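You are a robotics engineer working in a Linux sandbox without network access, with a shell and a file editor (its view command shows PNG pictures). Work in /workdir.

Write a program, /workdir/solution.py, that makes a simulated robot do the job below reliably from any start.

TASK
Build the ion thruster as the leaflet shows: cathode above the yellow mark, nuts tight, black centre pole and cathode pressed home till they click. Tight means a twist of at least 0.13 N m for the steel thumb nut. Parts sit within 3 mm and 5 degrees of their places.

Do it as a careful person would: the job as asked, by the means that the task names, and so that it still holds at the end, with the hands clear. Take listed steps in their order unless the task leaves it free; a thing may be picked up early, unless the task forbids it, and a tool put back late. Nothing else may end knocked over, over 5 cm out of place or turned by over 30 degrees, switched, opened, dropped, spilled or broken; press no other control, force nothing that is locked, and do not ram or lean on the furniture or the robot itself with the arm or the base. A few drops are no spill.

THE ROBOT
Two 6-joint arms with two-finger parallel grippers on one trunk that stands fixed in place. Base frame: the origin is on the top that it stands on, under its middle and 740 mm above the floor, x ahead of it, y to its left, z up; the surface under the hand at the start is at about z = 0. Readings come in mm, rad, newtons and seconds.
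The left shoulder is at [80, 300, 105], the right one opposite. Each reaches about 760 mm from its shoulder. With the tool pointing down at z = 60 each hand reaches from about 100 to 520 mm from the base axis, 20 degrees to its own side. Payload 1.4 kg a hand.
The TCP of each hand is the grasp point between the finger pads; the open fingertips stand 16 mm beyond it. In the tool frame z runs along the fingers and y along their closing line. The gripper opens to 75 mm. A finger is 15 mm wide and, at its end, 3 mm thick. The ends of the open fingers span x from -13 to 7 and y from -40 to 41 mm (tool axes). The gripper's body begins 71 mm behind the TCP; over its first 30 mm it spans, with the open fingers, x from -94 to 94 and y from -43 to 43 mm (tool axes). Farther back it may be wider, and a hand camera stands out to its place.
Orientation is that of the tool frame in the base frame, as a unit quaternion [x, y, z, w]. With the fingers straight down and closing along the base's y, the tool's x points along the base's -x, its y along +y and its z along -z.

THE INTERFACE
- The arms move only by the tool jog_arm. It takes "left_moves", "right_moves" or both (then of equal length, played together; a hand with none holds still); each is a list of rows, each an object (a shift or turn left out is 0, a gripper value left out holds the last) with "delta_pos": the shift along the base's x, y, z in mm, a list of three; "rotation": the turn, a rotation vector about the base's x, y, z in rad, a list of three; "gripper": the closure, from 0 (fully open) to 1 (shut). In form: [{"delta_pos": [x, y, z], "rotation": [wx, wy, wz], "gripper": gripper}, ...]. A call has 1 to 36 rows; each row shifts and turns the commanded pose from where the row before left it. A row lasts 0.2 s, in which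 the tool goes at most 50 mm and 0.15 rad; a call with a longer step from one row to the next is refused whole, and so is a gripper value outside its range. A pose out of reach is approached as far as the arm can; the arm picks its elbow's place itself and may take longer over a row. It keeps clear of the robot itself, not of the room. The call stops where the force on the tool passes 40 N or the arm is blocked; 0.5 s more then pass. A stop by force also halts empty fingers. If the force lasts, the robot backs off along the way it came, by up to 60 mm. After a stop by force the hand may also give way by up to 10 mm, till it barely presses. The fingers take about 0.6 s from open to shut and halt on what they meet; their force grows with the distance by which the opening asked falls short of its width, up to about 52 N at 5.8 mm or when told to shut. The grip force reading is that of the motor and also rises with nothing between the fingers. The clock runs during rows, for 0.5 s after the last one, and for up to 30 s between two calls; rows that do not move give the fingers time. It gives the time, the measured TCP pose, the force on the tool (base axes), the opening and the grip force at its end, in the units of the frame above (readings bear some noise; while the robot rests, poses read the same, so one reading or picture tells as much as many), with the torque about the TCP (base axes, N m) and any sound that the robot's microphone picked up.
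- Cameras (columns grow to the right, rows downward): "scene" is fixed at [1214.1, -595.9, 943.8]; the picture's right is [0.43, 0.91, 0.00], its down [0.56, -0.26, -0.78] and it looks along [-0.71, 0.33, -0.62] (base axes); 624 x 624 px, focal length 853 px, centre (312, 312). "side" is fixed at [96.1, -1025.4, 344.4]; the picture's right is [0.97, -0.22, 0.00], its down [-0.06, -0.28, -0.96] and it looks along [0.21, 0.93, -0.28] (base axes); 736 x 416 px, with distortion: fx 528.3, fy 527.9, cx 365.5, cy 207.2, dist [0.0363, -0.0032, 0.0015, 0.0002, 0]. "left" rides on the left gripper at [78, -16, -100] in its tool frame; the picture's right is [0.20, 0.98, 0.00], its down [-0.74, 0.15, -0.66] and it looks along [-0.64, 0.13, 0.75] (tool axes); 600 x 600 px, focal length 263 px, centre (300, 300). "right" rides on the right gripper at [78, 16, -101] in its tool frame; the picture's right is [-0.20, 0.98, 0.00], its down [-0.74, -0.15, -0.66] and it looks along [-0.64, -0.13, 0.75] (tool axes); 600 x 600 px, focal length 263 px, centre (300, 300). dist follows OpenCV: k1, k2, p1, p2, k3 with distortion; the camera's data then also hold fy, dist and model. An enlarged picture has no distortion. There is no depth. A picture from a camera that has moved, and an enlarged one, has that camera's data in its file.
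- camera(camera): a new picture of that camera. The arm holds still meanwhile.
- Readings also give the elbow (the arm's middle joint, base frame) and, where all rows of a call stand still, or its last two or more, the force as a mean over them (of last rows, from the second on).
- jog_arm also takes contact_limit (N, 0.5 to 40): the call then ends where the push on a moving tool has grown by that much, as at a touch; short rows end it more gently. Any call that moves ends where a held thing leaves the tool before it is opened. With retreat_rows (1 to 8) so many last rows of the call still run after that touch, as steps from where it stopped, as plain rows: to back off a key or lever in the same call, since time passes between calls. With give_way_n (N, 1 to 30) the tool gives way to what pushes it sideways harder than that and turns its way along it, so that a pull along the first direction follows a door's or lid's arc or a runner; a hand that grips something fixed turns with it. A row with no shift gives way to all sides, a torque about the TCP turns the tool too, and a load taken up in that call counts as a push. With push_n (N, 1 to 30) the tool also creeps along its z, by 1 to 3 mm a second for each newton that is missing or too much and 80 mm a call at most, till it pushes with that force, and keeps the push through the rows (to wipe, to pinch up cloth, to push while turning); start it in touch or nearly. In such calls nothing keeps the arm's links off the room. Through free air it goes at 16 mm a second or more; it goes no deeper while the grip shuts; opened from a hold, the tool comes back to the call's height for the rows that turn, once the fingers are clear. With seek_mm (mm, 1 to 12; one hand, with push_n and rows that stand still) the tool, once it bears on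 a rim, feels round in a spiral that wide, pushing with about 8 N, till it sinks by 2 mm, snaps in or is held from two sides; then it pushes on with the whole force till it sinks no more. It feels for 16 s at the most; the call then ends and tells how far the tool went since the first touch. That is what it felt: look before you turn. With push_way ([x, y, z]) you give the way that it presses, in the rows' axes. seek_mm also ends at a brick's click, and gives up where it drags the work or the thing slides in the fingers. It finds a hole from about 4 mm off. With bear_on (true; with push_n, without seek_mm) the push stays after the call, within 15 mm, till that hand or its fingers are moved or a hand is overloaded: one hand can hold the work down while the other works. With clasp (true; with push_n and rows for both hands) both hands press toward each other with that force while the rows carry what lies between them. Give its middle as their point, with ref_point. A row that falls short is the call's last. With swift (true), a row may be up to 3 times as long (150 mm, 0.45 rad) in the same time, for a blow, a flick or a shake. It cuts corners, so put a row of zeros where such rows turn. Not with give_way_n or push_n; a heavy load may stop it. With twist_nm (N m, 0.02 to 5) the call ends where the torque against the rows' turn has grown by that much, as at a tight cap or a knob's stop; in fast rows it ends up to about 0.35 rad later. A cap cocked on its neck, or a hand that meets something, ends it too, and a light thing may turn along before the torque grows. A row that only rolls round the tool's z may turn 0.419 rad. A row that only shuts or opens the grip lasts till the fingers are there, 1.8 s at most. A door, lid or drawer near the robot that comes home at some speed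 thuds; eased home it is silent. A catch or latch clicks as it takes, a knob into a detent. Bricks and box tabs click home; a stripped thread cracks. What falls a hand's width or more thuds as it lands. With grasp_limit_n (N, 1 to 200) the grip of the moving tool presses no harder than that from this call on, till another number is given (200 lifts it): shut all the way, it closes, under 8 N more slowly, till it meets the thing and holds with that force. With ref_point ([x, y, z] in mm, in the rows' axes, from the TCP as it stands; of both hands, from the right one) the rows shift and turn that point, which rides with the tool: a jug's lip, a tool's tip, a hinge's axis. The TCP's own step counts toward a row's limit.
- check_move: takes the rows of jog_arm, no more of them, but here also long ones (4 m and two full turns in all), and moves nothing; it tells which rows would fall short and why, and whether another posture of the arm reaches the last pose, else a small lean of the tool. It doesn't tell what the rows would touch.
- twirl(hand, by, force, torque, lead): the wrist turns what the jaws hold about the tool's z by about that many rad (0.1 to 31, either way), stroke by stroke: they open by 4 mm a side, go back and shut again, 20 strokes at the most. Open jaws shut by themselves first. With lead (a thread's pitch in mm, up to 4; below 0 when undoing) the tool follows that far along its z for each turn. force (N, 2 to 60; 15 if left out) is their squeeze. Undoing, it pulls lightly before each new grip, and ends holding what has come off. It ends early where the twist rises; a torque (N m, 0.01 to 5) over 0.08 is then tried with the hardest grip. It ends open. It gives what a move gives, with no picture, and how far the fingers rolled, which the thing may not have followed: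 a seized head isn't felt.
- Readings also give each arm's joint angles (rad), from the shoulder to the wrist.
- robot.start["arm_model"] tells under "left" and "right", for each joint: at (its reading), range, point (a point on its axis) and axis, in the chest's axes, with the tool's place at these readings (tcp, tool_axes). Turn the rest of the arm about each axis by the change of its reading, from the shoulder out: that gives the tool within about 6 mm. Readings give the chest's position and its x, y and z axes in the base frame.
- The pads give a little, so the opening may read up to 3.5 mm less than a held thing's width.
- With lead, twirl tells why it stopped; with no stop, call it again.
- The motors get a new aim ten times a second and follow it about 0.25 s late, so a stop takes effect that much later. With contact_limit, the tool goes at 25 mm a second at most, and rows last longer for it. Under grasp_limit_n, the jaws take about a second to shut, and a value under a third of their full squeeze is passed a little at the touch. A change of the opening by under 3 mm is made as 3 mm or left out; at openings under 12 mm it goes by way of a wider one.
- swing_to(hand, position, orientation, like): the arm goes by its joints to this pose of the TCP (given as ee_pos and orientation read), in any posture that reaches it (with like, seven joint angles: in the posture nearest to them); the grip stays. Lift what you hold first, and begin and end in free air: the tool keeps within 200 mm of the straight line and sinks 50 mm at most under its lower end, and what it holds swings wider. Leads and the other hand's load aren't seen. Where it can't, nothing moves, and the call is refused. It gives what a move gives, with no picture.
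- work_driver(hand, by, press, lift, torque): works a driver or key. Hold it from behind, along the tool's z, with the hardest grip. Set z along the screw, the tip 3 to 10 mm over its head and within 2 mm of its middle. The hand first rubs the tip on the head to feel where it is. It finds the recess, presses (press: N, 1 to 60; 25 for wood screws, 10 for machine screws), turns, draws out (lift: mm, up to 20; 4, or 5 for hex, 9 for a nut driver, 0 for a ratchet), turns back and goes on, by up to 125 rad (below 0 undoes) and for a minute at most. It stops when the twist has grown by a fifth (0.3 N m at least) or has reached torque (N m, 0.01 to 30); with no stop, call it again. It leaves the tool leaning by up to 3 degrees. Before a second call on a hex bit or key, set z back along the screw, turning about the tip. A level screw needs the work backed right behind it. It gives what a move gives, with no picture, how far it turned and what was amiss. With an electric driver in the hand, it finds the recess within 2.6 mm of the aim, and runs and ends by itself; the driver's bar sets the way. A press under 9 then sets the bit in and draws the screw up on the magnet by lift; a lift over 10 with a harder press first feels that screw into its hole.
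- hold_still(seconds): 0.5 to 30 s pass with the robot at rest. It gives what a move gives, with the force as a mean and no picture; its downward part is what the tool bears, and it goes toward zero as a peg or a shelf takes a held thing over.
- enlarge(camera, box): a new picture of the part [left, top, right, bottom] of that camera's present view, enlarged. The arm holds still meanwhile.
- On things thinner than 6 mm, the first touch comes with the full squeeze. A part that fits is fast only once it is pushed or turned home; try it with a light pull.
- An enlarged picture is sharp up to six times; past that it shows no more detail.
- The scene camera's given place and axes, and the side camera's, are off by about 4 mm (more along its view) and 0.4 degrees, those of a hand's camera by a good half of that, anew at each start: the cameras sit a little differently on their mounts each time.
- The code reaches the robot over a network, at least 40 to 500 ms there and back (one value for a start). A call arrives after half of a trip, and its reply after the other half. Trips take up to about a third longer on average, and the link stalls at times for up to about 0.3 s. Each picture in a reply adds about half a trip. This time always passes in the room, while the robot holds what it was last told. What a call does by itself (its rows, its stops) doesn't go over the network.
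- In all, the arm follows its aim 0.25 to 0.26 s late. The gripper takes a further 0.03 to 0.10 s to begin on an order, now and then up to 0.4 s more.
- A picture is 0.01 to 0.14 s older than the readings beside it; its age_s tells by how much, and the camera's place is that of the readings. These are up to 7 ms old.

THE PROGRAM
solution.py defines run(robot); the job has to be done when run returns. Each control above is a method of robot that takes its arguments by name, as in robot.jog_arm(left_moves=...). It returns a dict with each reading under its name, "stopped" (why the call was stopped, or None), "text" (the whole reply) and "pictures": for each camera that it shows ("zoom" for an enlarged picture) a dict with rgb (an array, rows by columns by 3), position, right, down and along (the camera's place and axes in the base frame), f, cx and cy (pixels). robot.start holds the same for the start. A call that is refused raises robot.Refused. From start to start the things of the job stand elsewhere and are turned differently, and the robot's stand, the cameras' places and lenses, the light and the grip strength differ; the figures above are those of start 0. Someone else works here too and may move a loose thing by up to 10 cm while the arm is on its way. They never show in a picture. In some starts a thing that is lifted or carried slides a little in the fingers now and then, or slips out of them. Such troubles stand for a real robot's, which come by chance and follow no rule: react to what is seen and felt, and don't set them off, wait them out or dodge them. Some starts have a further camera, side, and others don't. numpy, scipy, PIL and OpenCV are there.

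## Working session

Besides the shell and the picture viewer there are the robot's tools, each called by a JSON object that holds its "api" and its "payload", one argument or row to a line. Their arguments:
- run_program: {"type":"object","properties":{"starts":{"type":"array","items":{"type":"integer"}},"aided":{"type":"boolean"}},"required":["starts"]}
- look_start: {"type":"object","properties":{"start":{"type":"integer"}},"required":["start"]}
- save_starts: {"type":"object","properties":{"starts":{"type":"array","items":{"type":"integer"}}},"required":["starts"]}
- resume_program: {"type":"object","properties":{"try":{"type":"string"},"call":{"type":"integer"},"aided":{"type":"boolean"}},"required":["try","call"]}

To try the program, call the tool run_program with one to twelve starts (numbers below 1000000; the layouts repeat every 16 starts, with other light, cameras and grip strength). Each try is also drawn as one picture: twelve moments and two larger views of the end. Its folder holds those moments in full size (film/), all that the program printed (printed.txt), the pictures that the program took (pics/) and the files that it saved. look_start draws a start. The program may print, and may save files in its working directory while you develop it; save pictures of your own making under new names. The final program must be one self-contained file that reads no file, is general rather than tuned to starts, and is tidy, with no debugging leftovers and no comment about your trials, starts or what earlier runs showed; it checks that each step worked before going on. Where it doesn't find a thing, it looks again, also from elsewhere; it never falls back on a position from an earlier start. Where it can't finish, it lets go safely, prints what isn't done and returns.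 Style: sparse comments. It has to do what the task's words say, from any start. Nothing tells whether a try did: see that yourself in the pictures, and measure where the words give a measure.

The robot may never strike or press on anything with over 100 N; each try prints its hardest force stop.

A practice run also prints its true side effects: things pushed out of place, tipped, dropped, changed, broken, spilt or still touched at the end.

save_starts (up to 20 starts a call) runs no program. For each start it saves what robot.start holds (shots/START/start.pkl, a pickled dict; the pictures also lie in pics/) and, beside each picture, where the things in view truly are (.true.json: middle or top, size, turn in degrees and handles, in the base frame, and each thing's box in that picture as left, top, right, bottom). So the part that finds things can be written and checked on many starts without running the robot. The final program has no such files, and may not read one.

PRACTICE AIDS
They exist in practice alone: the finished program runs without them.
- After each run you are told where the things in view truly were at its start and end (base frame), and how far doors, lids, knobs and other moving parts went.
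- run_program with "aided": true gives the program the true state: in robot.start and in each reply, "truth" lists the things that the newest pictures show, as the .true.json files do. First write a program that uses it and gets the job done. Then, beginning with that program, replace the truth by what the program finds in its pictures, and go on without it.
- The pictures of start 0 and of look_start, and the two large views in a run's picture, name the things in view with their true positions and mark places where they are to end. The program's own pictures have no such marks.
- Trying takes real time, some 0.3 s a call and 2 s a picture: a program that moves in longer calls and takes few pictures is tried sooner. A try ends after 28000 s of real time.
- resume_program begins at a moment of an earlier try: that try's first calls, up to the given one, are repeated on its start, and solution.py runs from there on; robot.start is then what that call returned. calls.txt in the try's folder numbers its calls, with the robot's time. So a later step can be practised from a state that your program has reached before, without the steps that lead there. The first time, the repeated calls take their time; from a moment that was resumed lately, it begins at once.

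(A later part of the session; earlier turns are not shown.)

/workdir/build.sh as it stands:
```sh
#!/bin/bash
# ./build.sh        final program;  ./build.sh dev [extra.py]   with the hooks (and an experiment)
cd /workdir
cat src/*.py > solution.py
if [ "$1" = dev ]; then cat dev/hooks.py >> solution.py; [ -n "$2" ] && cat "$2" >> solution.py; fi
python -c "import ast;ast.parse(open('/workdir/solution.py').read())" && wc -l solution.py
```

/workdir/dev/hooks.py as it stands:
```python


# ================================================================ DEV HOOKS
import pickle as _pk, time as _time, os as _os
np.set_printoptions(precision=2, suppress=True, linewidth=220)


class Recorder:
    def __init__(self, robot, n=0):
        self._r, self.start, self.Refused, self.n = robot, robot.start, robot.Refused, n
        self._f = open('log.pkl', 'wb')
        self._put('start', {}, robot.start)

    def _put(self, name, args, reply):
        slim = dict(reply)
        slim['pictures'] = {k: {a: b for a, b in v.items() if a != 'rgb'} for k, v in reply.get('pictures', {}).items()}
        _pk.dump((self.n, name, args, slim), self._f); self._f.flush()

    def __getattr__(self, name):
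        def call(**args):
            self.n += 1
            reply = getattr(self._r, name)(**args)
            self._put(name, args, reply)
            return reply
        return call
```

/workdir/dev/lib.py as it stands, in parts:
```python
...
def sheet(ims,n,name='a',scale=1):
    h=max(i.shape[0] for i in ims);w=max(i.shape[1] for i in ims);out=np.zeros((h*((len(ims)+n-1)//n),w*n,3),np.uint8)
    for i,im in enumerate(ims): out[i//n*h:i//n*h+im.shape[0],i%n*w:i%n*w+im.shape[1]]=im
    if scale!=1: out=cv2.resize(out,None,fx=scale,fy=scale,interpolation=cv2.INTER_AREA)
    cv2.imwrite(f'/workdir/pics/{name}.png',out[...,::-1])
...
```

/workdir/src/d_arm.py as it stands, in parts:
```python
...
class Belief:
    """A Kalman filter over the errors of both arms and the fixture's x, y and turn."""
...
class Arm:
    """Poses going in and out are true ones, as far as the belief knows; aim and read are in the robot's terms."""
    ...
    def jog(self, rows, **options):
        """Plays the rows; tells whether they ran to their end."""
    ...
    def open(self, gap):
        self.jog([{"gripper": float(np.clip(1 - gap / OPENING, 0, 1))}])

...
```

{"api": "run_program", "payload": {
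  "starts": [0,1,2,4,6,7,11,12]
}}

```text
start 0: the program ran to its end; ended at 50 s after 38 calls; force stops 0; side effects: none; picture: runs/008_start0/film.png
truly, at the start (base frame, mm): small coil middle [337.0, 168.0, 23.0], turned -63.0 degrees; ceramic channel middle [196.0, -317.0, 28.0], turned -86.0 degrees; anode ring middle [332.0, -302.0, 13.0], turned -86.0 degrees; large coil middle [303.0, 235.0, 26.0], turned -63.0 degrees; large coil middle [371.0, 101.0, 26.0], turned -63.0 degrees; large coil middle [386.0, 237.0, 26.0], turned -63.0 degrees; large coil middle [422.0, 166.0, 26.0], turned -63.0 degrees; pole plate middle [322.0, -426.0, 16.0], turned -86.0 degrees; steel thumb nut middle [232.0, 203.0, 12.0], turned -63.0 degrees; steel thumb nut middle [256.0, 156.0, 12.0], turned -63.0 degrees; steel thumb nut middle [279.0, 110.0, 12.0], turned -63.0 degrees; steel thumb nut middle [302.0, 63.0, 12.0], turned -63.0 degrees; centre pole middle [198.0, -399.0, 12.0], turned -86.0 degrees; hollow cathode middle [299.0, -542.0, 8.0], turned -25.0 degrees; black kit tray middle [337.0, 168.0, 6.0], turned -63.0 degrees; blue kit tray middle [269.0, -384.0, 6.0], turned -86.0 degrees
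truly, at the end (base frame, mm): small coil middle [337.0, 168.0, 23.0], turned -63.0 degrees; ceramic channel middle [196.0, -317.0, 28.0], turned -86.0 degrees; anode ring middle [332.0, -302.0, 13.0], turned -86.0 degrees; large coil middle [303.0, 235.0, 26.0], turned -63.0 degrees; large coil middle [371.0, 101.0, 26.0], turned -63.0 degrees; large coil middle [386.0, 237.0, 26.0], turned -63.0 degrees; large coil middle [422.0, 166.0, 26.0], turned -63.0 degrees; pole plate middle [322.0, -426.0, 16.0], turned -86.0 degrees; steel thumb nut middle [232.0, 203.0, 12.0], turned -63.0 degrees; steel thumb nut middle [256.0, 156.0, 12.0], turned -63.0 degrees; steel thumb nut middle [279.0, 110.0, 12.0], turned -63.0 degrees; steel thumb nut middle [302.0, 63.0, 12.0], turned -63.0 degrees; centre pole middle [198.0, -399.0, 12.0], turned -86.0 degrees; hollow cathode middle [299.0, -542.0, 8.0], turned -25.0 degrees; cathode holder middle [202.0, -467.0, 16.0], turned -86.0 degrees; blue kit tray middle [269.0, -384.0, 6.0], turned -86.0 degrees
right 1 True 0.06083354280192932 [ 0.92 -0.07 -1.2   0.   -0.01  0.  ] None
right 7 True 0.06083354280192932 [ 1.63 -0.92  0.5   0.    0.    0.  ] None
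right 9 True 0.056162324102807526 [ 1.14  0.97 -0.4  -0.   -0.    0.  ] None
right 11 True 0.015727650583814423 [ 1.   0.7 -1.6  0.  -0.   0. ] None
right 13 True 0.037515811634879714 [-1.27  0.77 -0.3  -0.   -0.   -0.  ] None
right 15 True 0.018737138688564414 [ 1.18  2.54  1.1   0.   -0.   -0.  ] None
right 17 True 0.06083354280192932 [-0.8  -0.23  1.7  -0.   -0.    0.  ] None
right 19 True 0.06083354280192932 [ 1.03  1.35  0.7  -0.   -0.    0.  ] None
left 20 True 0.06083354280192932 [ 0.45 -0.08 -1.   -0.   -0.01 -0.  ] None
left 26 True 0.06083354280192932 [-0.48 -0.53 -0.7  -0.   -0.   -0.  ] None
left 28 True 0.056162324102807526 [-0.   -0.75  0.1   0.   -0.    0.  ] None
left 30 True 0.015727650583814423 [ 1.3  -0.4  -1.2   0.   -0.01  0.  ] None
left 32 True 0.037515811634879714 [-0.18 -2.09 -0.8   0.   -0.    0.  ] None
left 34 True 0.018737138688564414 [ 0.79 -1.26  0.2  -0.   -0.    0.  ] None
left 36 True 0.06083354280192932 [ 0.76 -0.26 -1.2  -0.   -0.   -0.  ] None
left 38 True 0.06083354280192932 [ 0.68  0.6   1.    0.   -0.   -0.  ] None

start 1: the program ran to its end; ended at 49 s after 38 calls; force stops 0; side effects: none; picture: runs/008_start1/film.png
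truly, at the start (base frame, mm): small coil middle [235.0, 80.0, 23.0], turned -32.0 degrees; ceramic channel middle [418.0, -337.0, 28.0], turned -68.0 degrees; anode ring middle [542.0, -281.0, 13.0], turned -68.0 degrees; large coil middle [171.0, 120.0, 26.0], turned -32.0 degrees; large coil middle [298.0, 40.0, 26.0], turned -32.0 degrees; large coil middle [241.0, 165.0, 26.0], turned -32.0 degrees; large coil middle [309.0, 122.0, 26.0], turned -32.0 degrees; pole plate middle [571.0, -402.0, 16.0], turned -68.0 degrees; steel thumb nut middle [127.0, 56.0, 12.0], turned -32.0 degrees; steel thumb nut middle [171.0, 28.0, 12.0], turned -32.0 degrees; steel thumb nut middle [215.0, 0.0, 12.0], turned -32.0 degrees; steel thumb nut middle [259.0, -28.0, 12.0], turned -32.0 degrees; centre pole middle [445.0, -415.0, 12.0], turned -68.0 degrees; hollow cathode middle [622.0, -289.0, 12.0], turned -14.0 degrees; blue kit tray middle [508.0, -379.0, 6.0], turned -68.0 degrees; cathode holder middle [470.0, -478.0, 16.0], turned -68.0 degrees
truly, at the end (base frame, mm): small coil middle [235.0, 80.0, 23.0], turned -32.0 degrees; ceramic channel middle [418.0, -337.0, 28.0], turned -68.0 degrees; anode ring middle [542.0, -281.0, 13.0], turned -68.0 degrees; large coil middle [171.0, 120.0, 26.0], turned -32.0 degrees; large coil middle [298.0, 40.0, 26.0], turned -32.0 degrees; large coil middle [241.0, 165.0, 26.0], turned -32.0 degrees; large coil middle [309.0, 122.0, 26.0], turned -32.0 degrees; pole plate middle [571.0, -402.0, 16.0], turned -68.0 degrees; steel thumb nut middle [127.0, 56.0, 12.0], turned -32.0 degrees; steel thumb nut middle [171.0, 28.0, 12.0], turned -32.0 degrees; steel thumb nut middle [215.0, 0.0, 12.0], turned -32.0 degrees;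 steel thumb nut middle [259.0, -28.0, 12.0], turned -32.0 degrees; centre pole middle [445.0, -415.0, 12.0], turned -68.0 degrees; hollow cathode middle [622.0, -289.0, 12.0], turned -14.0 degrees; cathode holder middle [470.0, -478.0, 16.0], turned -68.0 degrees; blue kit tray middle [508.0, -379.0, 6.0], turned -68.0 degrees
right 1 True 0.06083354280192932 [ 0.9  -0.21  0.7  -0.   -0.    0.  ] None
right 7 True 0.06083354280192932 [ 0.42 -0.06  0.2   0.   -0.   -0.  ] None
right 9 True 0.05616232410280797 [ 1.84 -0.03  0.5  -0.    0.   -0.  ] None
right 11 True 0.015727650583814423 [ 1.9  -0.6  -1.4  -0.   -0.01 -0.01] None
right 13 True 0.037515811634879714 [ 0.35 -0.03  0.8   0.    0.   -0.  ] None
right 15 True 0.018737138688564414 [ 0.87 -0.8   0.2   0.   -0.   -0.  ] None
right 17 True 0.06083354280192932 [ 1.27 -1.66  0.1   0.01  0.    0.  ] None
right 19 True 0.06083354280192932 [ 0.63  0.7   0.2  -0.   -0.   -0.  ] None
left 20 True 0.06083354280192932 [ 0.76  0.19 -1.5  -0.   -0.    0.  ] None
left 26 True 0.06083354280192932 [ 0.5   0.86 -1.1   0.   -0.   -0.  ] None
left 28 True 0.05616232410280797 [-0.12 -0.15 -0.    0.   -0.   -0.  ] None
left 30 True 0.015727650583814423 [ 0.6  -0.1   0.7   0.   -0.01 -0.  ] None
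left 32 True 0.037515811634879714 [ 0.97  0.71  0.4  -0.   -0.    0.  ] None
left 34 True 0.018737138688564414 [-0.76 -0.09  0.4   0.    0.   -0.  ] None
left 36 True 0.06083354280192932 [ 1.67  0.16  0.3   0.   -0.    0.  ] None
left 38 True 0.06083354280192932 [-1.   -0.41  0.8  -0.    0.    0.  ] None

start 2: the program ran to its end; ended at 50 s after 38 calls; force stops 0; side effects: none; picture: runs/008_start2/film.png
truly, at the start (base frame, mm): small coil middle [245.0, -69.0, 23.0], turned -66.0 degrees; ceramic channel middle [366.0, -485.0, 28.0], turned -83.0 degrees; anode ring middle [501.0, -461.0, 13.0], turned -83.0 degrees; large coil middle [215.0, 0.0, 26.0], turned -66.0 degrees; large coil middle [275.0, -137.0, 26.0], turned -66.0 degrees; large coil middle [297.0, -2.0, 26.0], turned -66.0 degrees; large coil middle [330.0, -75.0, 26.0], turned -66.0 degrees; pole plate middle [498.0, -586.0, 16.0], turned -83.0 degrees; steel thumb nut middle [142.0, -29.0, 12.0], turned -66.0 degrees; steel thumb nut middle [163.0, -76.0, 12.0], turned -66.0 degrees; steel thumb nut middle [184.0, -124.0, 12.0], turned -66.0 degrees; steel thumb nut middle [205.0, -171.0, 12.0], turned -66.0 degrees; centre pole middle [373.0, -567.0, 12.0], turned -83.0 degrees; hollow cathode middle [366.0, -653.0, 12.0], turned 49.0 degrees; cathode holder middle [383.0, -633.0, 16.0], turned -83.0 degrees; blue kit tray middle [443.0, -548.0, 6.0], turned -83.0 degrees
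truly, at the end (base frame, mm): small coil middle [245.0, -69.0, 23.0], turned -66.0 degrees; ceramic channel middle [366.0, -485.0, 28.0], turned -83.0 degrees; anode ring middle [501.0, -461.0, 13.0], turned -83.0 degrees; large coil middle [215.0, 0.0, 26.0], turned -66.0 degrees; large coil middle [275.0, -137.0, 26.0], turned -66.0 degrees; large coil middle [297.0, -2.0, 26.0], turned -66.0 degrees; large coil middle [330.0, -75.0, 26.0], turned -66.0 degrees; pole plate middle [498.0, -586.0, 16.0], turned -83.0 degrees; steel thumb nut middle [142.0, -29.0, 12.0], turned -66.0 degrees; steel thumb nut middle [163.0, -76.0, 12.0], turned -66.0 degrees; steel thumb nut middle [184.0, -124.0, 12.0], turned -66.0 degrees; steel thumb nut middle [205.0, -171.0, 12.0], turned -66.0 degrees; centre pole middle [373.0, -567.0, 12.0], turned -83.0 degrees; hollow cathode middle [366.0, -653.0, 12.0], turned 49.0 degrees; cathode holder middle [383.0, -633.0, 16.0], turned -83.0 degrees; blue kit tray middle [443.0, -548.0, 6.0], turned -83.0 degrees
right 1 True 0.06083354280192932 [-0.25  0.21 -0.5   0.   -0.    0.  ] None
right 7 True 0.06083354280192932 [ 1.2  -0.12 -1.5   0.   -0.01  0.  ] None
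right 9 True 0.05616232410280797 [ 1.99 -0.19 -1.1  -0.   -0.   -0.01] None
right 11 True 0.015727650583814423 [ 2.4  0.4  0.9  0.  -0.   0. ] None
right 13 True 0.037515811634879714 [ 0.37 -1.06 -1.    0.   -0.01 -0.  ] None
right 15 True 0.018737138688564414 [-0.77 -1.56  0.7   0.    0.    0.  ] None
right 17 True 0.06083354280192932 [ 0.13  1.77 -0.6   0.   -0.    0.  ] None
right 19 True 0.06083354280192932 [-0.27  0.93 -1.9  -0.   -0.    0.01] None
left 20 True 0.06083354280192932 [ 0.43 -0.81 -0.7  -0.   -0.   -0.  ] None
left 26 True 0.06083354280192932 [-0.09 -1.54  1.1  -0.   -0.   -0.  ] None
left 28 True 0.05616232410280797 [ 0.02 -1.7  -1.6  -0.   -0.    0.  ] None
left 30 True 0.015727650583814423 [ 1.   -1.8  -0.7   0.   -0.01 -0.  ] None
left 32 True 0.037515811634879714 [ 0.89 -0.63  1.5   0.    0.    0.  ] None
left 34 True 0.018737138688564414 [ 0.05 -0.47  0.3  -0.   -0.   -0.  ] None
left 36 True 0.06083354280192932 [-0.09  0.41  0.2  -0.   -0.   -0.  ] None
left 38 True 0.06083354280192932 [ 1.36  1.23 -0.7  -0.   -0.01  0.  ] None

start 4: the program ran to its end; ended at 48 s after 38 calls; force stops 0; side effects: none; picture: runs/008_start4/film.png
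truly, at the start (base frame, mm): small coil middle [414.0, 78.0, 23.0], turned -100.0 degrees; ceramic channel middle [333.0, -326.0, 28.0], turned -118.0 degrees; anode ring middle [457.0, -384.0, 13.0], turned -118.0 degrees; large coil middle [427.0, 152.0, 26.0], turned -100.0 degrees; large coil middle [401.0, 4.0, 26.0], turned -100.0 degrees; large coil middle [495.0, 104.0, 26.0], turned -100.0 degrees; large coil middle [481.0, 25.0, 26.0], turned -100.0 degrees; pole plate middle [383.0, -484.0, 16.0], turned -118.0 degrees; steel thumb nut middle [351.0, 168.0, 12.0], turned -100.0 degrees; steel thumb nut middle [342.0, 117.0, 12.0], turned -100.0 degrees; steel thumb nut middle [333.0, 66.0, 12.0], turned -100.0 degrees; steel thumb nut middle [323.0, 15.0, 12.0], turned -100.0 degrees; centre pole middle [292.0, -397.0, 12.0], turned -118.0 degrees; hollow cathode middle [426.0, -337.0, 15.0], turned -116.0 degrees; blue kit tray middle [360.0, -421.0, 6.0], turned -118.0 degrees; cathode holder middle [260.0, -457.0, 16.0], turned -118.0 degrees
truly, at the end (base frame, mm): small coil middle [414.0, 78.0, 23.0], turned -100.0 degrees; ceramic channel middle [333.0, -326.0, 28.0], turned -118.0 degrees; anode ring middle [457.0, -384.0, 13.0], turned -118.0 degrees; large coil middle [427.0, 152.0, 26.0], turned -100.0 degrees; large coil middle [401.0, 4.0, 26.0], turned -100.0 degrees; large coil middle [495.0, 104.0, 26.0], turned -100.0 degrees; large coil middle [481.0, 25.0, 26.0], turned -100.0 degrees; pole plate middle [383.0, -484.0, 16.0], turned -118.0 degrees; steel thumb nut middle [351.0, 168.0, 12.0], turned -100.0 degrees; steel thumb nut middle [342.0, 117.0, 12.0], turned -100.0 degrees; steel thumb nut middle [333.0, 66.0, 12.0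], turned -100.0 degrees; steel thumb nut middle [323.0, 15.0, 12.0], turned -100.0 degrees; centre pole middle [292.0, -397.0, 12.0], turned -118.0 degrees; hollow cathode middle [426.0, -337.0, 15.0], turned -116.0 degrees; cathode holder middle [260.0, -457.0, 16.0], turned -118.0 degrees; blue kit tray middle [360.0, -421.0, 6.0], turned -118.0 degrees
right 1 True 0.06083354280192932 [-0.59 -2.1  -1.5   0.    0.    0.  ] None
right 7 True 0.06083354280192932 [-0.02 -1.34 -1.3   0.    0.    0.  ] None
right 9 True 0.056162324102807526 [-0.5  -0.03 -0.1  -0.    0.    0.  ] None
right 11 True 0.015727650583814423 [-0.4  0.1  1.3 -0.  -0.   0. ] None
right 13 True 0.037515811634879714 [-0.37  0.82 -0.7  -0.01  0.   -0.  ] None
right 15 True 0.018737138688564414 [-0.84 -0.93 -1.2  -0.   -0.    0.  ] None
right 17 True 0.06083354280192932 [ 1.26  0.54  0.5  -0.   -0.    0.  ] None
right 19 True 0.06083354280192932 [ 0.99 -0.51 -0.3   0.   -0.    0.  ] None
left 20 True 0.06083354280192932 [ 0.56  0.08  0.1   0.   -0.    0.01] None
left 26 True 0.06083354280192932 [ 0.05 -0.3   0.1  -0.   -0.    0.  ] None
left 28 True 0.056162324102807526 [ 0.25  0.3   0.3   0.   -0.   -0.  ] None
left 30 False 0.015727650583814423 [-6.1  -1.7   1.5   0.   -0.03  0.  ] None
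left 32 True 0.037515811634879714 [ 1.45 -1.07 -0.7   0.   -0.    0.  ] None
left 34 False 0.018737138688564414 [-22.57  -4.27 -21.3    0.    -0.08   0.02] None
left 36 True 0.06083354280192932 [ 2.06 -2.51  0.2   0.    0.   -0.  ] None
left 38 True 0.06083354280192932 [-0.05  1.48  0.1   0.    0.01 -0.  ] None

start 6: the program ran to its end; ended at 62 s after 38 calls; force stops 0; side effects: none; picture: runs/008_start6/film.png
truly, at the start (base frame, mm): small coil middle [363.0, 59.0, 23.0], turned -97.0 degrees; ceramic channel middle [267.0, -377.0, 28.0], turned -80.0 degrees; anode ring middle [400.0, -348.0, 13.0], turned -80.0 degrees; large coil middle [371.0, 133.0, 26.0], turned -97.0 degrees; large coil middle [354.0, -16.0, 26.0], turned -97.0 degrees; large coil middle [442.0, 90.0, 26.0], turned -97.0 degrees; large coil middle [432.0, 10.0, 26.0], turned -97.0 degrees; pole plate middle [403.0, -472.0, 16.0], turned -80.0 degrees; steel thumb nut middle [294.0, 145.0, 12.0], turned -97.0 degrees; steel thumb nut middle [288.0, 93.0, 12.0], turned -97.0 degrees; steel thumb nut middle [282.0, 42.0, 12.0], turned -97.0 degrees; steel thumb nut middle [276.0, -10.0, 12.0], turned -97.0 degrees; centre pole middle [277.0, -458.0, 12.0], turned -80.0 degrees; hollow cathode middle [143.0, -378.0, 8.0], turned -8.0 degrees; blue kit tray middle [346.0, -436.0, 6.0], turned -80.0 degrees; leaflet middle [642.0, -216.0, 133.0], turned -96.0 degrees
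truly, at the end (base frame, mm): small coil middle [363.0, 59.0, 23.0], turned -97.0 degrees; ceramic channel middle [267.0, -377.0, 28.0], turned -80.0 degrees; anode ring middle [400.0, -348.0, 13.0], turned -80.0 degrees; large coil middle [371.0, 133.0, 26.0], turned -97.0 degrees; large coil middle [354.0, -16.0, 26.0], turned -97.0 degrees; large coil middle [442.0, 90.0, 26.0], turned -97.0 degrees; large coil middle [432.0, 10.0, 26.0], turned -97.0 degrees; pole plate middle [403.0, -472.0, 16.0], turned -80.0 degrees; steel thumb nut middle [294.0, 145.0, 12.0], turned -97.0 degrees; steel thumb nut middle [288.0, 93.0, 12.0], turned -97.0 degrees; steel thumb nut middle [282.0, 42.0, 12.0], turned -97.0 degrees; steel thumb nut middle [276.0, -10.0, 12.0], turned -97.0 degrees; centre pole middle [277.0, -458.0, 12.0], turned -80.0 degrees; hollow cathode middle [143.0, -378.0, 8.0], turned -8.0 degrees; cathode holder middle [288.0, -525.0, 16.0], turned -80.0 degrees; blue kit tray middle [346.0, -436.0, 6.0], turned -80.0 degrees
right 1 True 0.06083354280192932 [ 0.81  0.95  0.   -0.   -0.    0.  ] None
right 7 True 0.06083354280192932 [ 1.53  0.11  0.6  -0.   -0.    0.  ] None
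right 9 True 0.05616232410280797 [ 0.    1.07  0.1  -0.   -0.   -0.01] None
right 11 True 0.015727650583814423 [ 1.9  1.2 -1.8 -0.   0.  -0. ] None
right 13 True 0.037515811634879714 [ 1.95 -1.41 -0.9   0.   -0.   -0.  ] None
right 15 True 0.018737138688564414 [ 1.33 -0.14 -0.5   0.   -0.   -0.  ] None
right 17 True 0.06083354280192932 [ 0.55  1.3  -1.    0.    0.   -0.  ] None
right 19 True 0.06083354280192932 [ 0.91  0.29 -2.   -0.   -0.01 -0.  ] None
left 20 True 0.06083354280192932 [-0.11  1.04 -2.   -0.    0.    0.  ] None
left 26 True 0.06083354280192932 [ 0.4   0.55 -1.   -0.01  0.    0.  ] None
left 28 True 0.05616232410280797 [-0.28 -1.17  0.1  -0.   -0.   -0.  ] None
left 30 True 0.015727650583814423 [ 1.   -1.4   0.1  -0.   -0.01 -0.  ] None
left 32 True 0.037515811634879714 [-0.27  0.16 -0.5   0.   -0.   -0.  ] None
left 34 True 0.018737138688564414 [ 1.8   0.92 -0.7  -0.   -0.   -0.  ] None
left 36 True 0.06083354280192932 [ 0.21 -0.92 -0.9   0.   -0.    0.  ] None
left 38 True 0.06083354280192932 [ 0.87  0.35 -0.7  -0.   -0.    0.  ] None

start 7: the program ran to its end; ended at 49 s after 38 calls; force stops 0; side effects: none; picture: runs/008_start7/film.png
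truly, at the start (base frame, mm): small coil middle [431.0, 211.0, 23.0], turned -95.0 degrees; ceramic channel middle [366.0, -257.0, 28.0], turned -78.0 degrees; anode ring middle [498.0, -224.0, 13.0], turned -78.0 degrees; large coil middle [437.0, 286.0, 26.0], turned -95.0 degrees; large coil middle [425.0, 136.0, 26.0], turned -95.0 degrees; large coil middle [509.0, 245.0, 26.0], turned -95.0 degrees; large coil middle [502.0, 165.0, 26.0], turned -95.0 degrees; pole plate middle [505.0, -348.0, 16.0], turned -78.0 degrees; steel thumb nut middle [359.0, 295.0, 12.0], turned -95.0 degrees; steel thumb nut middle [355.0, 243.0, 12.0], turned -95.0 degrees; steel thumb nut middle [351.0, 192.0, 12.0], turned -95.0 degrees; steel thumb nut middle [347.0, 140.0, 12.0], turned -95.0 degrees; centre pole middle [378.0, -338.0, 12.0], turned -78.0 degrees; hollow cathode middle [236.0, -218.0, 8.0], turned -109.0 degrees; blue kit tray middle [447.0, -314.0, 6.0], turned -78.0 degrees; black kit tray middle [431.0, 211.0, 6.0], turned -95.0 degrees
truly, at the end (base frame, mm): small coil middle [431.0, 211.0, 23.0], turned -95.0 degrees; ceramic channel middle [366.0, -257.0, 28.0], turned -78.0 degrees; anode ring middle [498.0, -224.0, 13.0], turned -78.0 degrees; large coil middle [437.0, 286.0, 26.0], turned -95.0 degrees; large coil middle [425.0, 136.0, 26.0], turned -95.0 degrees; large coil middle [509.0, 245.0, 26.0], turned -95.0 degrees; large coil middle [502.0, 165.0, 26.0], turned -95.0 degrees; pole plate middle [505.0, -348.0, 16.0], turned -78.0 degrees; steel thumb nut middle [359.0, 295.0, 12.0], turned -95.0 degrees; steel thumb nut middle [355.0, 243.0, 12.0], turned -95.0 degrees; steel thumb nut middle [351.0, 192.0, 12.0], turned -95.0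 degrees; steel thumb nut middle [347.0, 140.0, 12.0], turned -95.0 degrees; centre pole middle [378.0, -338.0, 12.0], turned -78.0 degrees; hollow cathode middle [236.0, -218.0, 8.0], turned -109.0 degrees; cathode holder middle [392.0, -405.0, 16.0], turned -78.0 degrees; blue kit tray middle [447.0, -314.0, 6.0], turned -78.0 degrees
right 1 True 0.06083354280192932 [ 2.17 -0.29  0.4   0.01 -0.    0.  ] None
right 7 True 0.06083354280192932 [ 1.98 -0.19  1.3   0.   -0.    0.  ] None
right 9 True 0.05616232410280797 [-0.06  0.88  0.8   0.    0.   -0.  ] None
right 11 False 0.015727650583814423 [-6.4   0.9   1.9  -0.   -0.02  0.  ] None
right 13 True 0.037515811634879714 [ 1.9   2.48  0.1   0.    0.   -0.  ] None
right 15 False 0.018737138688564414 [-22.31   5.83 -22.3    0.    -0.08  -0.03] None
right 17 True 0.06083354280192932 [ 1.2   1.62  0.5  -0.    0.    0.  ] None
right 19 True 0.06083354280192932 [ 0.29 -0.39  0.2   0.    0.    0.  ] None
left 20 True 0.06083354280192932 [ 0.73  0.33 -1.7  -0.   -0.   -0.  ] None
left 26 True 0.06083354280192932 [ 2.54  1.5  -1.9   0.   -0.    0.  ] None
left 28 True 0.05616232410280797 [ 1.08 -1.1   0.1   0.   -0.    0.  ] None
left 30 True 0.015727650583814423 [-1.5 -1.5  0.8  0.   0.   0. ] None
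left 32 True 0.037515811634879714 [-2.06 -1.35  2.3  -0.   -0.    0.  ] None
left 34 True 0.018737138688564414 [ 1.4  1.   1.4  0.  -0.  -0. ] None
left 36 True 0.06083354280192932 [ 0.95  0.2  -0.3  -0.   -0.   -0.  ] None
left 38 True 0.06083354280192932 [ 0.99 -0.35 -1.    0.   -0.   -0.  ] None

start 11: the program ran to its end; ended at 56 s after 38 calls; force stops 0; side effects: none; picture: runs/008_start11/film.png
truly, at the start (base frame, mm): small coil middle [305.0, 36.0, 23.0], turned -118.0 degrees; ceramic channel middle [223.0, -414.0, 28.0], turned -111.0 degrees; anode ring middle [352.0, -457.0, 13.0], turned -111.0 degrees; large coil middle [341.0, 102.0, 26.0], turned -118.0 degrees; large coil middle [269.0, -30.0, 26.0], turned -118.0 degrees; large coil middle [390.0, 36.0, 26.0], turned -118.0 degrees; large coil middle [352.0, -35.0, 26.0], turned -118.0 degrees; pole plate middle [291.0, -566.0, 16.0], turned -111.0 degrees; steel thumb nut middle [273.0, 142.0, 12.0], turned -118.0 degrees; steel thumb nut middle [249.0, 96.0, 12.0], turned -118.0 degrees; steel thumb nut middle [224.0, 50.0, 12.0], turned -118.0 degrees; steel thumb nut middle [199.0, 4.0, 12.0], turned -118.0 degrees; centre pole middle [190.0, -489.0, 12.0], turned -111.0 degrees; hollow cathode middle [369.0, -501.0, 12.0], turned 161.0 degrees; cathode holder middle [165.0, -552.0, 16.0], turned -111.0 degrees; blue kit tray middle [261.0, -505.0, 6.0], turned -111.0 degrees
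truly, at the end (base frame, mm): small coil middle [305.0, 36.0, 23.0], turned -118.0 degrees; ceramic channel middle [223.0, -414.0, 28.0], turned -111.0 degrees; anode ring middle [352.0, -457.0, 13.0], turned -111.0 degrees; large coil middle [341.0, 102.0, 26.0], turned -118.0 degrees; large coil middle [269.0, -30.0, 26.0], turned -118.0 degrees; large coil middle [390.0, 36.0, 26.0], turned -118.0 degrees; large coil middle [352.0, -35.0, 26.0], turned -118.0 degrees; pole plate middle [291.0, -566.0, 16.0], turned -111.0 degrees; steel thumb nut middle [273.0, 142.0, 12.0], turned -118.0 degrees; steel thumb nut middle [249.0, 96.0, 12.0], turned -118.0 degrees; steel thumb nut middle [224.0, 50.0, 12.0], turned -118.0 degrees; steel thumb nut middle [199.0, 4.0, 12.0], turned -118.0 degrees; centre pole middle [190.0, -489.0, 12.0], turned -111.0 degrees; hollow cathode middle [369.0, -501.0, 12.0], turned 161.0 degrees; cathode holder middle [165.0, -552.0, 16.0], turned -111.0 degrees; blue kit tray middle [261.0, -505.0, 6.0], turned -111.0 degrees
right 1 True 0.06083354280192932 [ 0.24  0.55  0.1   0.    0.   -0.01] None
right 7 True 0.06083354280192932 [ 0.36  1.61  0.5   0.   -0.   -0.  ] None
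right 9 True 0.05616232410280797 [ 0.7   0.92 -1.2   0.   -0.   -0.  ] None
right 11 True 0.015727650583814423 [ 2.3  -1.    0.    0.   -0.   -0.01] None
right 13 True 0.037515811634879714 [ 0.5   1.1   0.6  -0.   -0.01 -0.  ] None
right 15 True 0.018737138688564414 [-0.53  0.53 -0.6   0.01 -0.01 -0.  ] None
right 17 True 0.06083354280192932 [ 1.02 -0.48  1.2   0.    0.    0.  ] None
right 19 True 0.06083354280192932 [ 1.12  1.04 -0.3   0.   -0.   -0.  ] None
left 20 True 0.06083354280192932 [ 0.62  0.16 -0.7   0.   -0.   -0.  ] None
left 26 True 0.06083354280192932 [ 0.41 -0.31 -0.7   0.    0.   -0.  ] None
left 28 True 0.05616232410280797 [ 0.26 -0.02 -1.1   0.   -0.01  0.01] None
left 30 True 0.015727650583814423 [ 0.2 -0.9 -0.2  0.  -0.   0. ] None
left 32 True 0.037515811634879714 [ 0.9   0.18  0.3   0.   -0.01  0.  ] None
left 34 True 0.018737138688564414 [ 1.56 -0.07  1.6  -0.   -0.   -0.  ] None
left 36 True 0.06083354280192932 [ 1.75 -1.18  1.1  -0.   -0.01  0.  ] None
left 38 True 0.06083354280192932 [ 0.93  0.43 -1.   -0.    0.   -0.  ] None

start 12: the program ran to its end; ended at 54 s after 38 calls; force stops 0; side effects: none; picture: runs/008_start12/film.png
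truly, at the start (base frame, mm): small coil middle [279.0, 14.0, 23.0], turned -68.0 degrees; ceramic channel middle [218.0, -423.0, 28.0], turned -114.0 degrees; anode ring middle [345.0, -473.0, 13.0], turned -114.0 degrees; large coil middle [251.0, 84.0, 26.0], turned -68.0 degrees; large coil middle [307.0, -56.0, 26.0], turned -68.0 degrees; large coil middle [334.0, 79.0, 26.0], turned -68.0 degrees; large coil middle [363.0, 5.0, 26.0], turned -68.0 degrees; pole plate middle [279.0, -578.0, 16.0], turned -114.0 degrees; steel thumb nut middle [178.0, 58.0, 12.0], turned -68.0 degrees; steel thumb nut middle [197.0, 9.0, 12.0], turned -68.0 degrees; steel thumb nut middle [216.0, -39.0, 12.0], turned -68.0 degrees; steel thumb nut middle [235.0, -87.0, 12.0], turned -68.0 degrees; centre pole middle [181.0, -497.0, 12.0], turned -114.0 degrees; hollow cathode middle [211.0, -552.0, 12.0], turned 121.0 degrees; leaflet middle [653.0, -266.0, 133.0], turned -89.0 degrees; blue kit tray middle [251.0, -517.0, 6.0], turned -114.0 degrees
truly, at the end (base frame, mm): small coil middle [279.0, 14.0, 23.0], turned -68.0 degrees; ceramic channel middle [218.0, -423.0, 28.0], turned -114.0 degrees; anode ring middle [345.0, -473.0, 13.0], turned -114.0 degrees; large coil middle [251.0, 84.0, 26.0], turned -68.0 degrees; large coil middle [307.0, -56.0, 26.0], turned -68.0 degrees; large coil middle [334.0, 79.0, 26.0], turned -68.0 degrees; large coil middle [363.0, 5.0, 26.0], turned -68.0 degrees; pole plate middle [279.0, -578.0, 16.0], turned -114.0 degrees; steel thumb nut middle [178.0, 58.0, 12.0], turned -68.0 degrees; steel thumb nut middle [197.0, 9.0, 12.0], turned -68.0 degrees; steel thumb nut middle [216.0, -39.0, 12.0], turned -68.0 degrees; steel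 thumb nut middle [235.0, -87.0, 12.0], turned -68.0 degrees; centre pole middle [181.0, -497.0, 12.0], turned -114.0 degrees; hollow cathode middle [211.0, -552.0, 12.0], turned 121.0 degrees; cathode holder middle [154.0, -559.0, 16.0], turned -114.0 degrees; blue kit tray middle [251.0, -517.0, 6.0], turned -114.0 degrees
right 1 True 0.06083354280192932 [ 1.15  0.82 -0.9   0.   -0.01  0.  ] None
right 7 True 0.06083354280192932 [ 0.93 -0.43 -0.2   0.    0.    0.  ] None
right 9 True 0.05616232410280797 [ 0.89 -0.    0.6   0.   -0.   -0.01] None
right 11 True 0.015727650583814423 [ 0.2  0.   0.4 -0.  -0.  -0. ] None
right 13 True 0.037515811634879714 [ 1.01 -0.57  0.4  -0.   -0.   -0.  ] None
right 15 True 0.018737138688564414 [ 0.1   0.61  0.4   0.    0.   -0.  ] None
right 17 True 0.06083354280192932 [0.86 0.43 0.2  0.   0.   0.  ] None
right 19 True 0.06083354280192932 [ 0.81 -0.27 -1.   -0.   -0.   -0.  ] None
left 20 True 0.06083354280192932 [ 0.44 -0.44 -1.2  -0.   -0.01 -0.  ] None
left 26 True 0.06083354280192932 [ 1.5   0.03 -0.8   0.   -0.   -0.  ] None
left 28 True 0.05616232410280797 [ 0.93 -0.09 -0.3   0.    0.    0.  ] None
left 30 True 0.015727650583814423 [ 0.4  -0.9   0.1  -0.   -0.    0.01] None
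left 32 True 0.037515811634879714 [ 0.67  0.19 -0.9  -0.   -0.   -0.  ] None
left 34 True 0.018737138688564414 [ 0.15  0.92 -0.5  -0.   -0.   -0.  ] None
left 36 True 0.06083354280192932 [ 1.58  0.11 -0.3  -0.01 -0.   -0.  ] None
left 38 True 0.06083354280192932 [ 1.25 -0.16 -0.4  -0.    0.    0.  ] None
```

```bash
cd /workdir/dev; cat >> lib.py <<'E'

def load(run):
    out=[];f=open(f'/workdir/runs/{run}/log.pkl','rb')
    while True:
        try: out.append(pickle.load(f))
        except Exception: return out
def with_rgb(run,entry):
    n,name,args,reply=entry;reply=dict(reply);reply['pictures']={k:dict(v,rgb=np.ascontiguousarray(cv2.imread(f'/workdir/runs/{run}/pics/{n:03d}_{k}.png')[...,::-1])) for k,v in reply['pictures'].items()};return reply
E
python - <<'E'
from lib import *
for run,side,ns in (('008_start4','left',(28,30,32,34)),('008_start7','right',(9,11,13,15)),('008_start6','right',(11,15))):
    L=load(run);print(L[0][3]['arm_model'][side]['range'],L[0][3][side+'_joint angles'],L[0][3][side+'_ee_pos'])
    for n in ns: r=L[n][3];print(n,r[side+'_joint angles'],r[side+'_ee_pos'],r[side+'_force'],r[side+'_ft_torque'],[l for l in r['text'].split('\n') if not l.startswith(('left','right','chest'))])
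E
```

```text
[[-2.58309, 3.01942], [-1.53589, 2.05949], [0.0, 0.0], [0.03491, 3.05433], [-1.53589, 1.53589], [0.03491, 3.10669], [-2.05949, 2.05949]] [0.003, 0.429, 0.0, 1.367, 1.339, 1.566, 0.005] [399.9, 297.6, 108.3]
28 [-0.351, -0.099, 0.0, 1.761, 1.478, 1.569, -0.002] [247.4, 368.7, 164.7] [-1.1, -0.5, -0.7] [0.04, 0.0, 0.01] ['time_s: 34.3']
30 [0.005, 0.29, 0.0, 1.335, 1.489, 1.571, 0.005] [365.9, 298.4, 163.5] [-3.2, -0.3, -1.2] [-0.01, -0.13, -0.03] ['time_s: 36.4']
32 [0.525, 0.204, 0.0, 1.436, 1.499, 1.569, 0.002] [300.5, 159.9, 165.7] [-1.2, 0.8, -0.5] [-0.03, 0.03, 0.02] ['time_s: 38.7']
34 [0.461, -0.253, 0.0, 1.789, 1.525, 1.569, -0.002] [214.4, 223.3, 186.3] [0.0, -0.6, 0.8] [0.03, -0.06, 0.0] ['time_s: 40.4']
[[-2.58309, 3.01942], [-1.53589, 2.05949], [0.0, 0.0], [0.03491, 3.05433], [-1.53589, 1.53589], [0.03491, 3.10669], [-2.05949, 2.05949]] [0.003, 0.435, 0.0, 1.271, 1.429, 1.569, 0.007] [399.3, -298.2, 130.2]
9 [-0.344, -0.094, 0.0, 1.759, 1.478, 1.571, 0.002] [248.4, -367.5, 164.2] [-0.9, 0.9, -0.9] [-0.05, -0.02, -0.04] ['time_s: 10.1']
11 [0.002, 0.297, 0.0, 1.328, 1.494, 1.569, 0.005] [366.5, -299.0, 163.1] [-0.2, -0.2, 0.4] [0.03, -0.06, 0.01] ['time_s: 12.2']
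13 [0.532, 0.209, 0.0, 1.436, 1.501, 1.573, 0.007] [299.7, -158.7, 164.9] [-0.2, 0.3, 0.0] [0.03, -0.03, 0.01] ['time_s: 14.6']
15 [0.473, -0.251, 0.0, 1.782, 1.529, 1.576, 0.007] [213.8, -221.8, 187.3] [0.4, 1.0, 1.1] [-0.01, 0.06, 0.02] ['time_s: 16.4']
[[-2.58309, 3.01942], [-1.53589, 2.05949], [0.0, 0.0], [0.03491, 3.05433], [-1.53589, 1.53589], [0.03491, 3.10669], [-2.05949, 2.05949]] [0.003, 0.44, 0.0, 1.269, 1.443, 1.566, 0.005] [397.0, -297.6, 129.9]
11 [0.003, 0.286, 0.0, 1.33, 1.525, 1.569, -0.002] [358.1, -298.9, 166.8] [2.8, 0.3, 0.3] [0.01, 0.03, 0.0] ['time_s: 15.8']
15 [0.44, -0.29, 0.0, 1.911, 1.518, 1.576, 0.002] [194.8, -237.4, 165.5] [0.6, 0.7, 0.9] [0.02, -0.02, 0.02] ['time_s: 21.6']
```

```bash
cd /workdir; cat > dev/exp2.py <<'E'
def run(robot):
    b = Belief(); arm = Arm(robot, 'right', b)
    def go(q,chk=False):
        rows=arm.rows([q])
        if chk: print([l for l in robot.check_move(right_moves=rows)['text'].split('\n') if not l.startswith(('left','right_','chest'))])
        ok = arm.jog(rows)
        print(ok, np.round(q,3).tolist(), arm.q.round(3).tolist(), arm.force, arm.reply['right_ft_torque'])
    for q4 in (1.46,1.49,1.51,1.52,1.53,1.545,1.56,1.5):
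        go(np.array([0,.286,1.33,q4,0,0]),q4 in (1.52,1.545))
    for q4 in (1.45,1.49,1.51,1.52,1.53,1.55):
        go(np.array([.44,-.29,1.91,q4,0,0]),q4 in (1.45,1.52))
E
./build.sh dev dev/exp2.py
```

```text
723 solution.py
```

{"api": "run_program", "payload": {
  "starts": [7]
}}

```text
start 7: the program ran to its end; ended at 13 s after 18 calls; force stops 0; side effects: none; picture: runs/009_start7/film.png
truly, at the start (base frame, mm): small coil middle [431.0, 211.0, 23.0], turned -95.0 degrees; ceramic channel middle [366.0, -257.0, 28.0], turned -78.0 degrees; anode ring middle [498.0, -224.0, 13.0], turned -78.0 degrees; large coil middle [437.0, 286.0, 26.0], turned -95.0 degrees; large coil middle [425.0, 136.0, 26.0], turned -95.0 degrees; large coil middle [509.0, 245.0, 26.0], turned -95.0 degrees; large coil middle [502.0, 165.0, 26.0], turned -95.0 degrees; pole plate middle [505.0, -348.0, 16.0], turned -78.0 degrees; steel thumb nut middle [359.0, 295.0, 12.0], turned -95.0 degrees; steel thumb nut middle [355.0, 243.0, 12.0], turned -95.0 degrees; steel thumb nut middle [351.0, 192.0, 12.0], turned -95.0 degrees; steel thumb nut middle [347.0, 140.0, 12.0], turned -95.0 degrees; centre pole middle [378.0, -338.0, 12.0], turned -78.0 degrees; hollow cathode middle [236.0, -218.0, 8.0], turned -109.0 degrees; blue kit tray middle [447.0, -314.0, 6.0], turned -78.0 degrees; black kit tray middle [431.0, 211.0, 6.0], turned -95.0 degrees
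truly, at the end (base frame, mm): small coil middle [431.0, 211.0, 23.0], turned -95.0 degrees; ceramic channel middle [366.0, -257.0, 28.0], turned -78.0 degrees; anode ring middle [498.0, -224.0, 13.0], turned -78.0 degrees; large coil middle [437.0, 286.0, 26.0], turned -95.0 degrees; large coil middle [425.0, 136.0, 26.0], turned -95.0 degrees; large coil middle [509.0, 245.0, 26.0], turned -95.0 degrees; large coil middle [502.0, 165.0, 26.0], turned -95.0 degrees; pole plate middle [505.0, -348.0, 16.0], turned -78.0 degrees; steel thumb nut middle [359.0, 295.0, 12.0], turned -95.0 degrees; steel thumb nut middle [355.0, 243.0, 12.0], turned -95.0 degrees; steel thumb nut middle [351.0, 192.0, 12.0], turned -95.0 degrees; steel thumb nut middle [347.0, 140.0, 12.0], turned -95.0 degrees; centre pole middle [378.0, -338.0, 12.0], turned -78.0 degrees; hollow cathode middle [236.0, -218.0, 8.0], turned -109.0 degrees; black kit tray middle [431.0, 211.0, 6.0], turned -95.0 degrees; cathode holder middle [392.0, -405.0, 16.0], turned -78.0 degrees
True [0.0, 0.286, 1.33, 1.46, 0.0, 0.0] [0.002, 0.291, 1.326, 1.461, 0.0, 0.006] [2.5 0.6 0.8] [0.02, 0.0, 0.0]
True [0.0, 0.286, 1.33, 1.49, 0.0, 0.0] [0.005, 0.287, 1.328, 1.488, 0.002, 0.009] [-1.3  0.1 -1.2] [0.01, 0.0, -0.04]
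True [0.0, 0.286, 1.33, 1.51, 0.0, 0.0] [0.003, 0.286, 1.33, 1.495, 0.0, 0.001] [ 2.6 -0.1  0.2] [0.0, -0.04, 0.02]
['every row is in reach']
False [0.0, 0.286, 1.33, 1.52, 0.0, 0.0] [0.003, 0.288, 1.325, 1.495, 0.002, 0.001] [ 0.3 -0.2  0.8] [0.0, -0.1, -0.02]
False [0.0, 0.286, 1.33, 1.53, 0.0, 0.0] [-0.0, 0.282, 1.338, 1.498, -0.002, -0.0] [2.2 0.2 0.4] [-0.01, -0.1, -0.01]
['right hand would fall short: row 1 (row 1: joint 4 at its end (1 is at the shoulder); short by 9.0 mm and 0.035 rad; no clear posture reaches the last pose from here; it does with the tool turned by [0.192, -0.192, -0.017] rad about the base axes)']
False [0.0, 0.286, 1.33, 1.545, 0.0, 0.0] [0.0, 0.277, 1.349, 1.496, 0.0, -0.0] [-2.7 -0.7 -1.8] [0.0, -0.13, 0.0]
False [0.0, 0.286, 1.33, 1.56, 0.0, 0.0] [0.0, 0.272, 1.36, 1.496, -0.002, -0.002] [-3.   1.1 -1.6] [-0.01, -0.12, 0.01]
True [0.0, 0.286, 1.33, 1.5, 0.0, 0.0] [-0.003, 0.287, 1.33, 1.495, -0.0, -0.001] [1.4 0.9 0.3] [0.03, -0.06, -0.04]
['every row is in reach']
False [0.44, -0.29, 1.91, 1.45, 0.0, 0.0] [0.444, -0.284, 1.901, 1.489, -0.004, 0.011] [ 0.8 -0.5  0.7] [0.0, 0.03, 0.02]
True [0.44, -0.29, 1.91, 1.49, 0.0, 0.0] [0.448, -0.29, 1.908, 1.489, 0.004, 0.007] [0.3 1.1 0. ] [-0.03, 0.03, -0.02]
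True [0.44, -0.29, 1.91, 1.51, 0.0, 0.0] [0.445, -0.287, 1.91, 1.505, 0.003, 0.002] [-0.5 -0.9 -0.1] [0.04, 0.03, 0.04]
['every row is in reach']
True [0.44, -0.29, 1.91, 1.52, 0.0, 0.0] [0.445, -0.292, 1.911, 1.514, 0.006, 0.002] [ 0.3  0.7 -0.2] [0.0, -0.02, 0.02]
True [0.44, -0.29, 1.91, 1.53, 0.0, 0.0] [0.446, -0.296, 1.915, 1.523, 0.004, 0.002] [1.6 0.7 0.3] [0.01, -0.04, -0.02]
True [0.44, -0.29, 1.91, 1.55, 0.0, 0.0] [0.448, -0.301, 1.922, 1.526, 0.007, 0.001] [1.1 0.5 1.1] [-0.01, -0.01, 0.01]
```

```bash
cd /workdir/dev; python - <<'E'
from lib import *
ims=[]
for run in ('008_start1','008_start4'):
    L=load(run)
    for n in (4,10,12,14,16,31): 
        r=with_rgb(run,L[n]) if L[n][3]['pictures'] else with_rgb(run,L[n-1]); ims.append(list(r['pictures'].values())[0]['rgb'])
sheet(ims,4,scale=.8)
E
```

```text
[ WARN:0@1.061] global loadsave.cpp:275 findDecoder imread_('/workdir/runs/008_start1/pics/010_right.png'): can't open/read file: check file path/integrity
Traceback (most recent call last):
  File "<stdin>", line 6, in <module>
  File "/workdir/dev/lib.py", line 39, in with_rgb
    n,name,args,reply=entry;reply=dict(reply);reply['pictures']={k:dict(v,rgb=np.ascontiguousarray(cv2.imread(f'/workdir/runs/{run}/pics/{n:03d}_{k}.png')[...,::-1])) for k,v in reply['pictures'].items()};return reply
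                                                                                                   ~~~~~~~~~~~~~~~~~~~~~~~~~~~~~~~~~~~~~~~~~~~~~~~~~~~~~~~^^^^^^^^^^
TypeError: 'NoneType' object is not subscriptable
```

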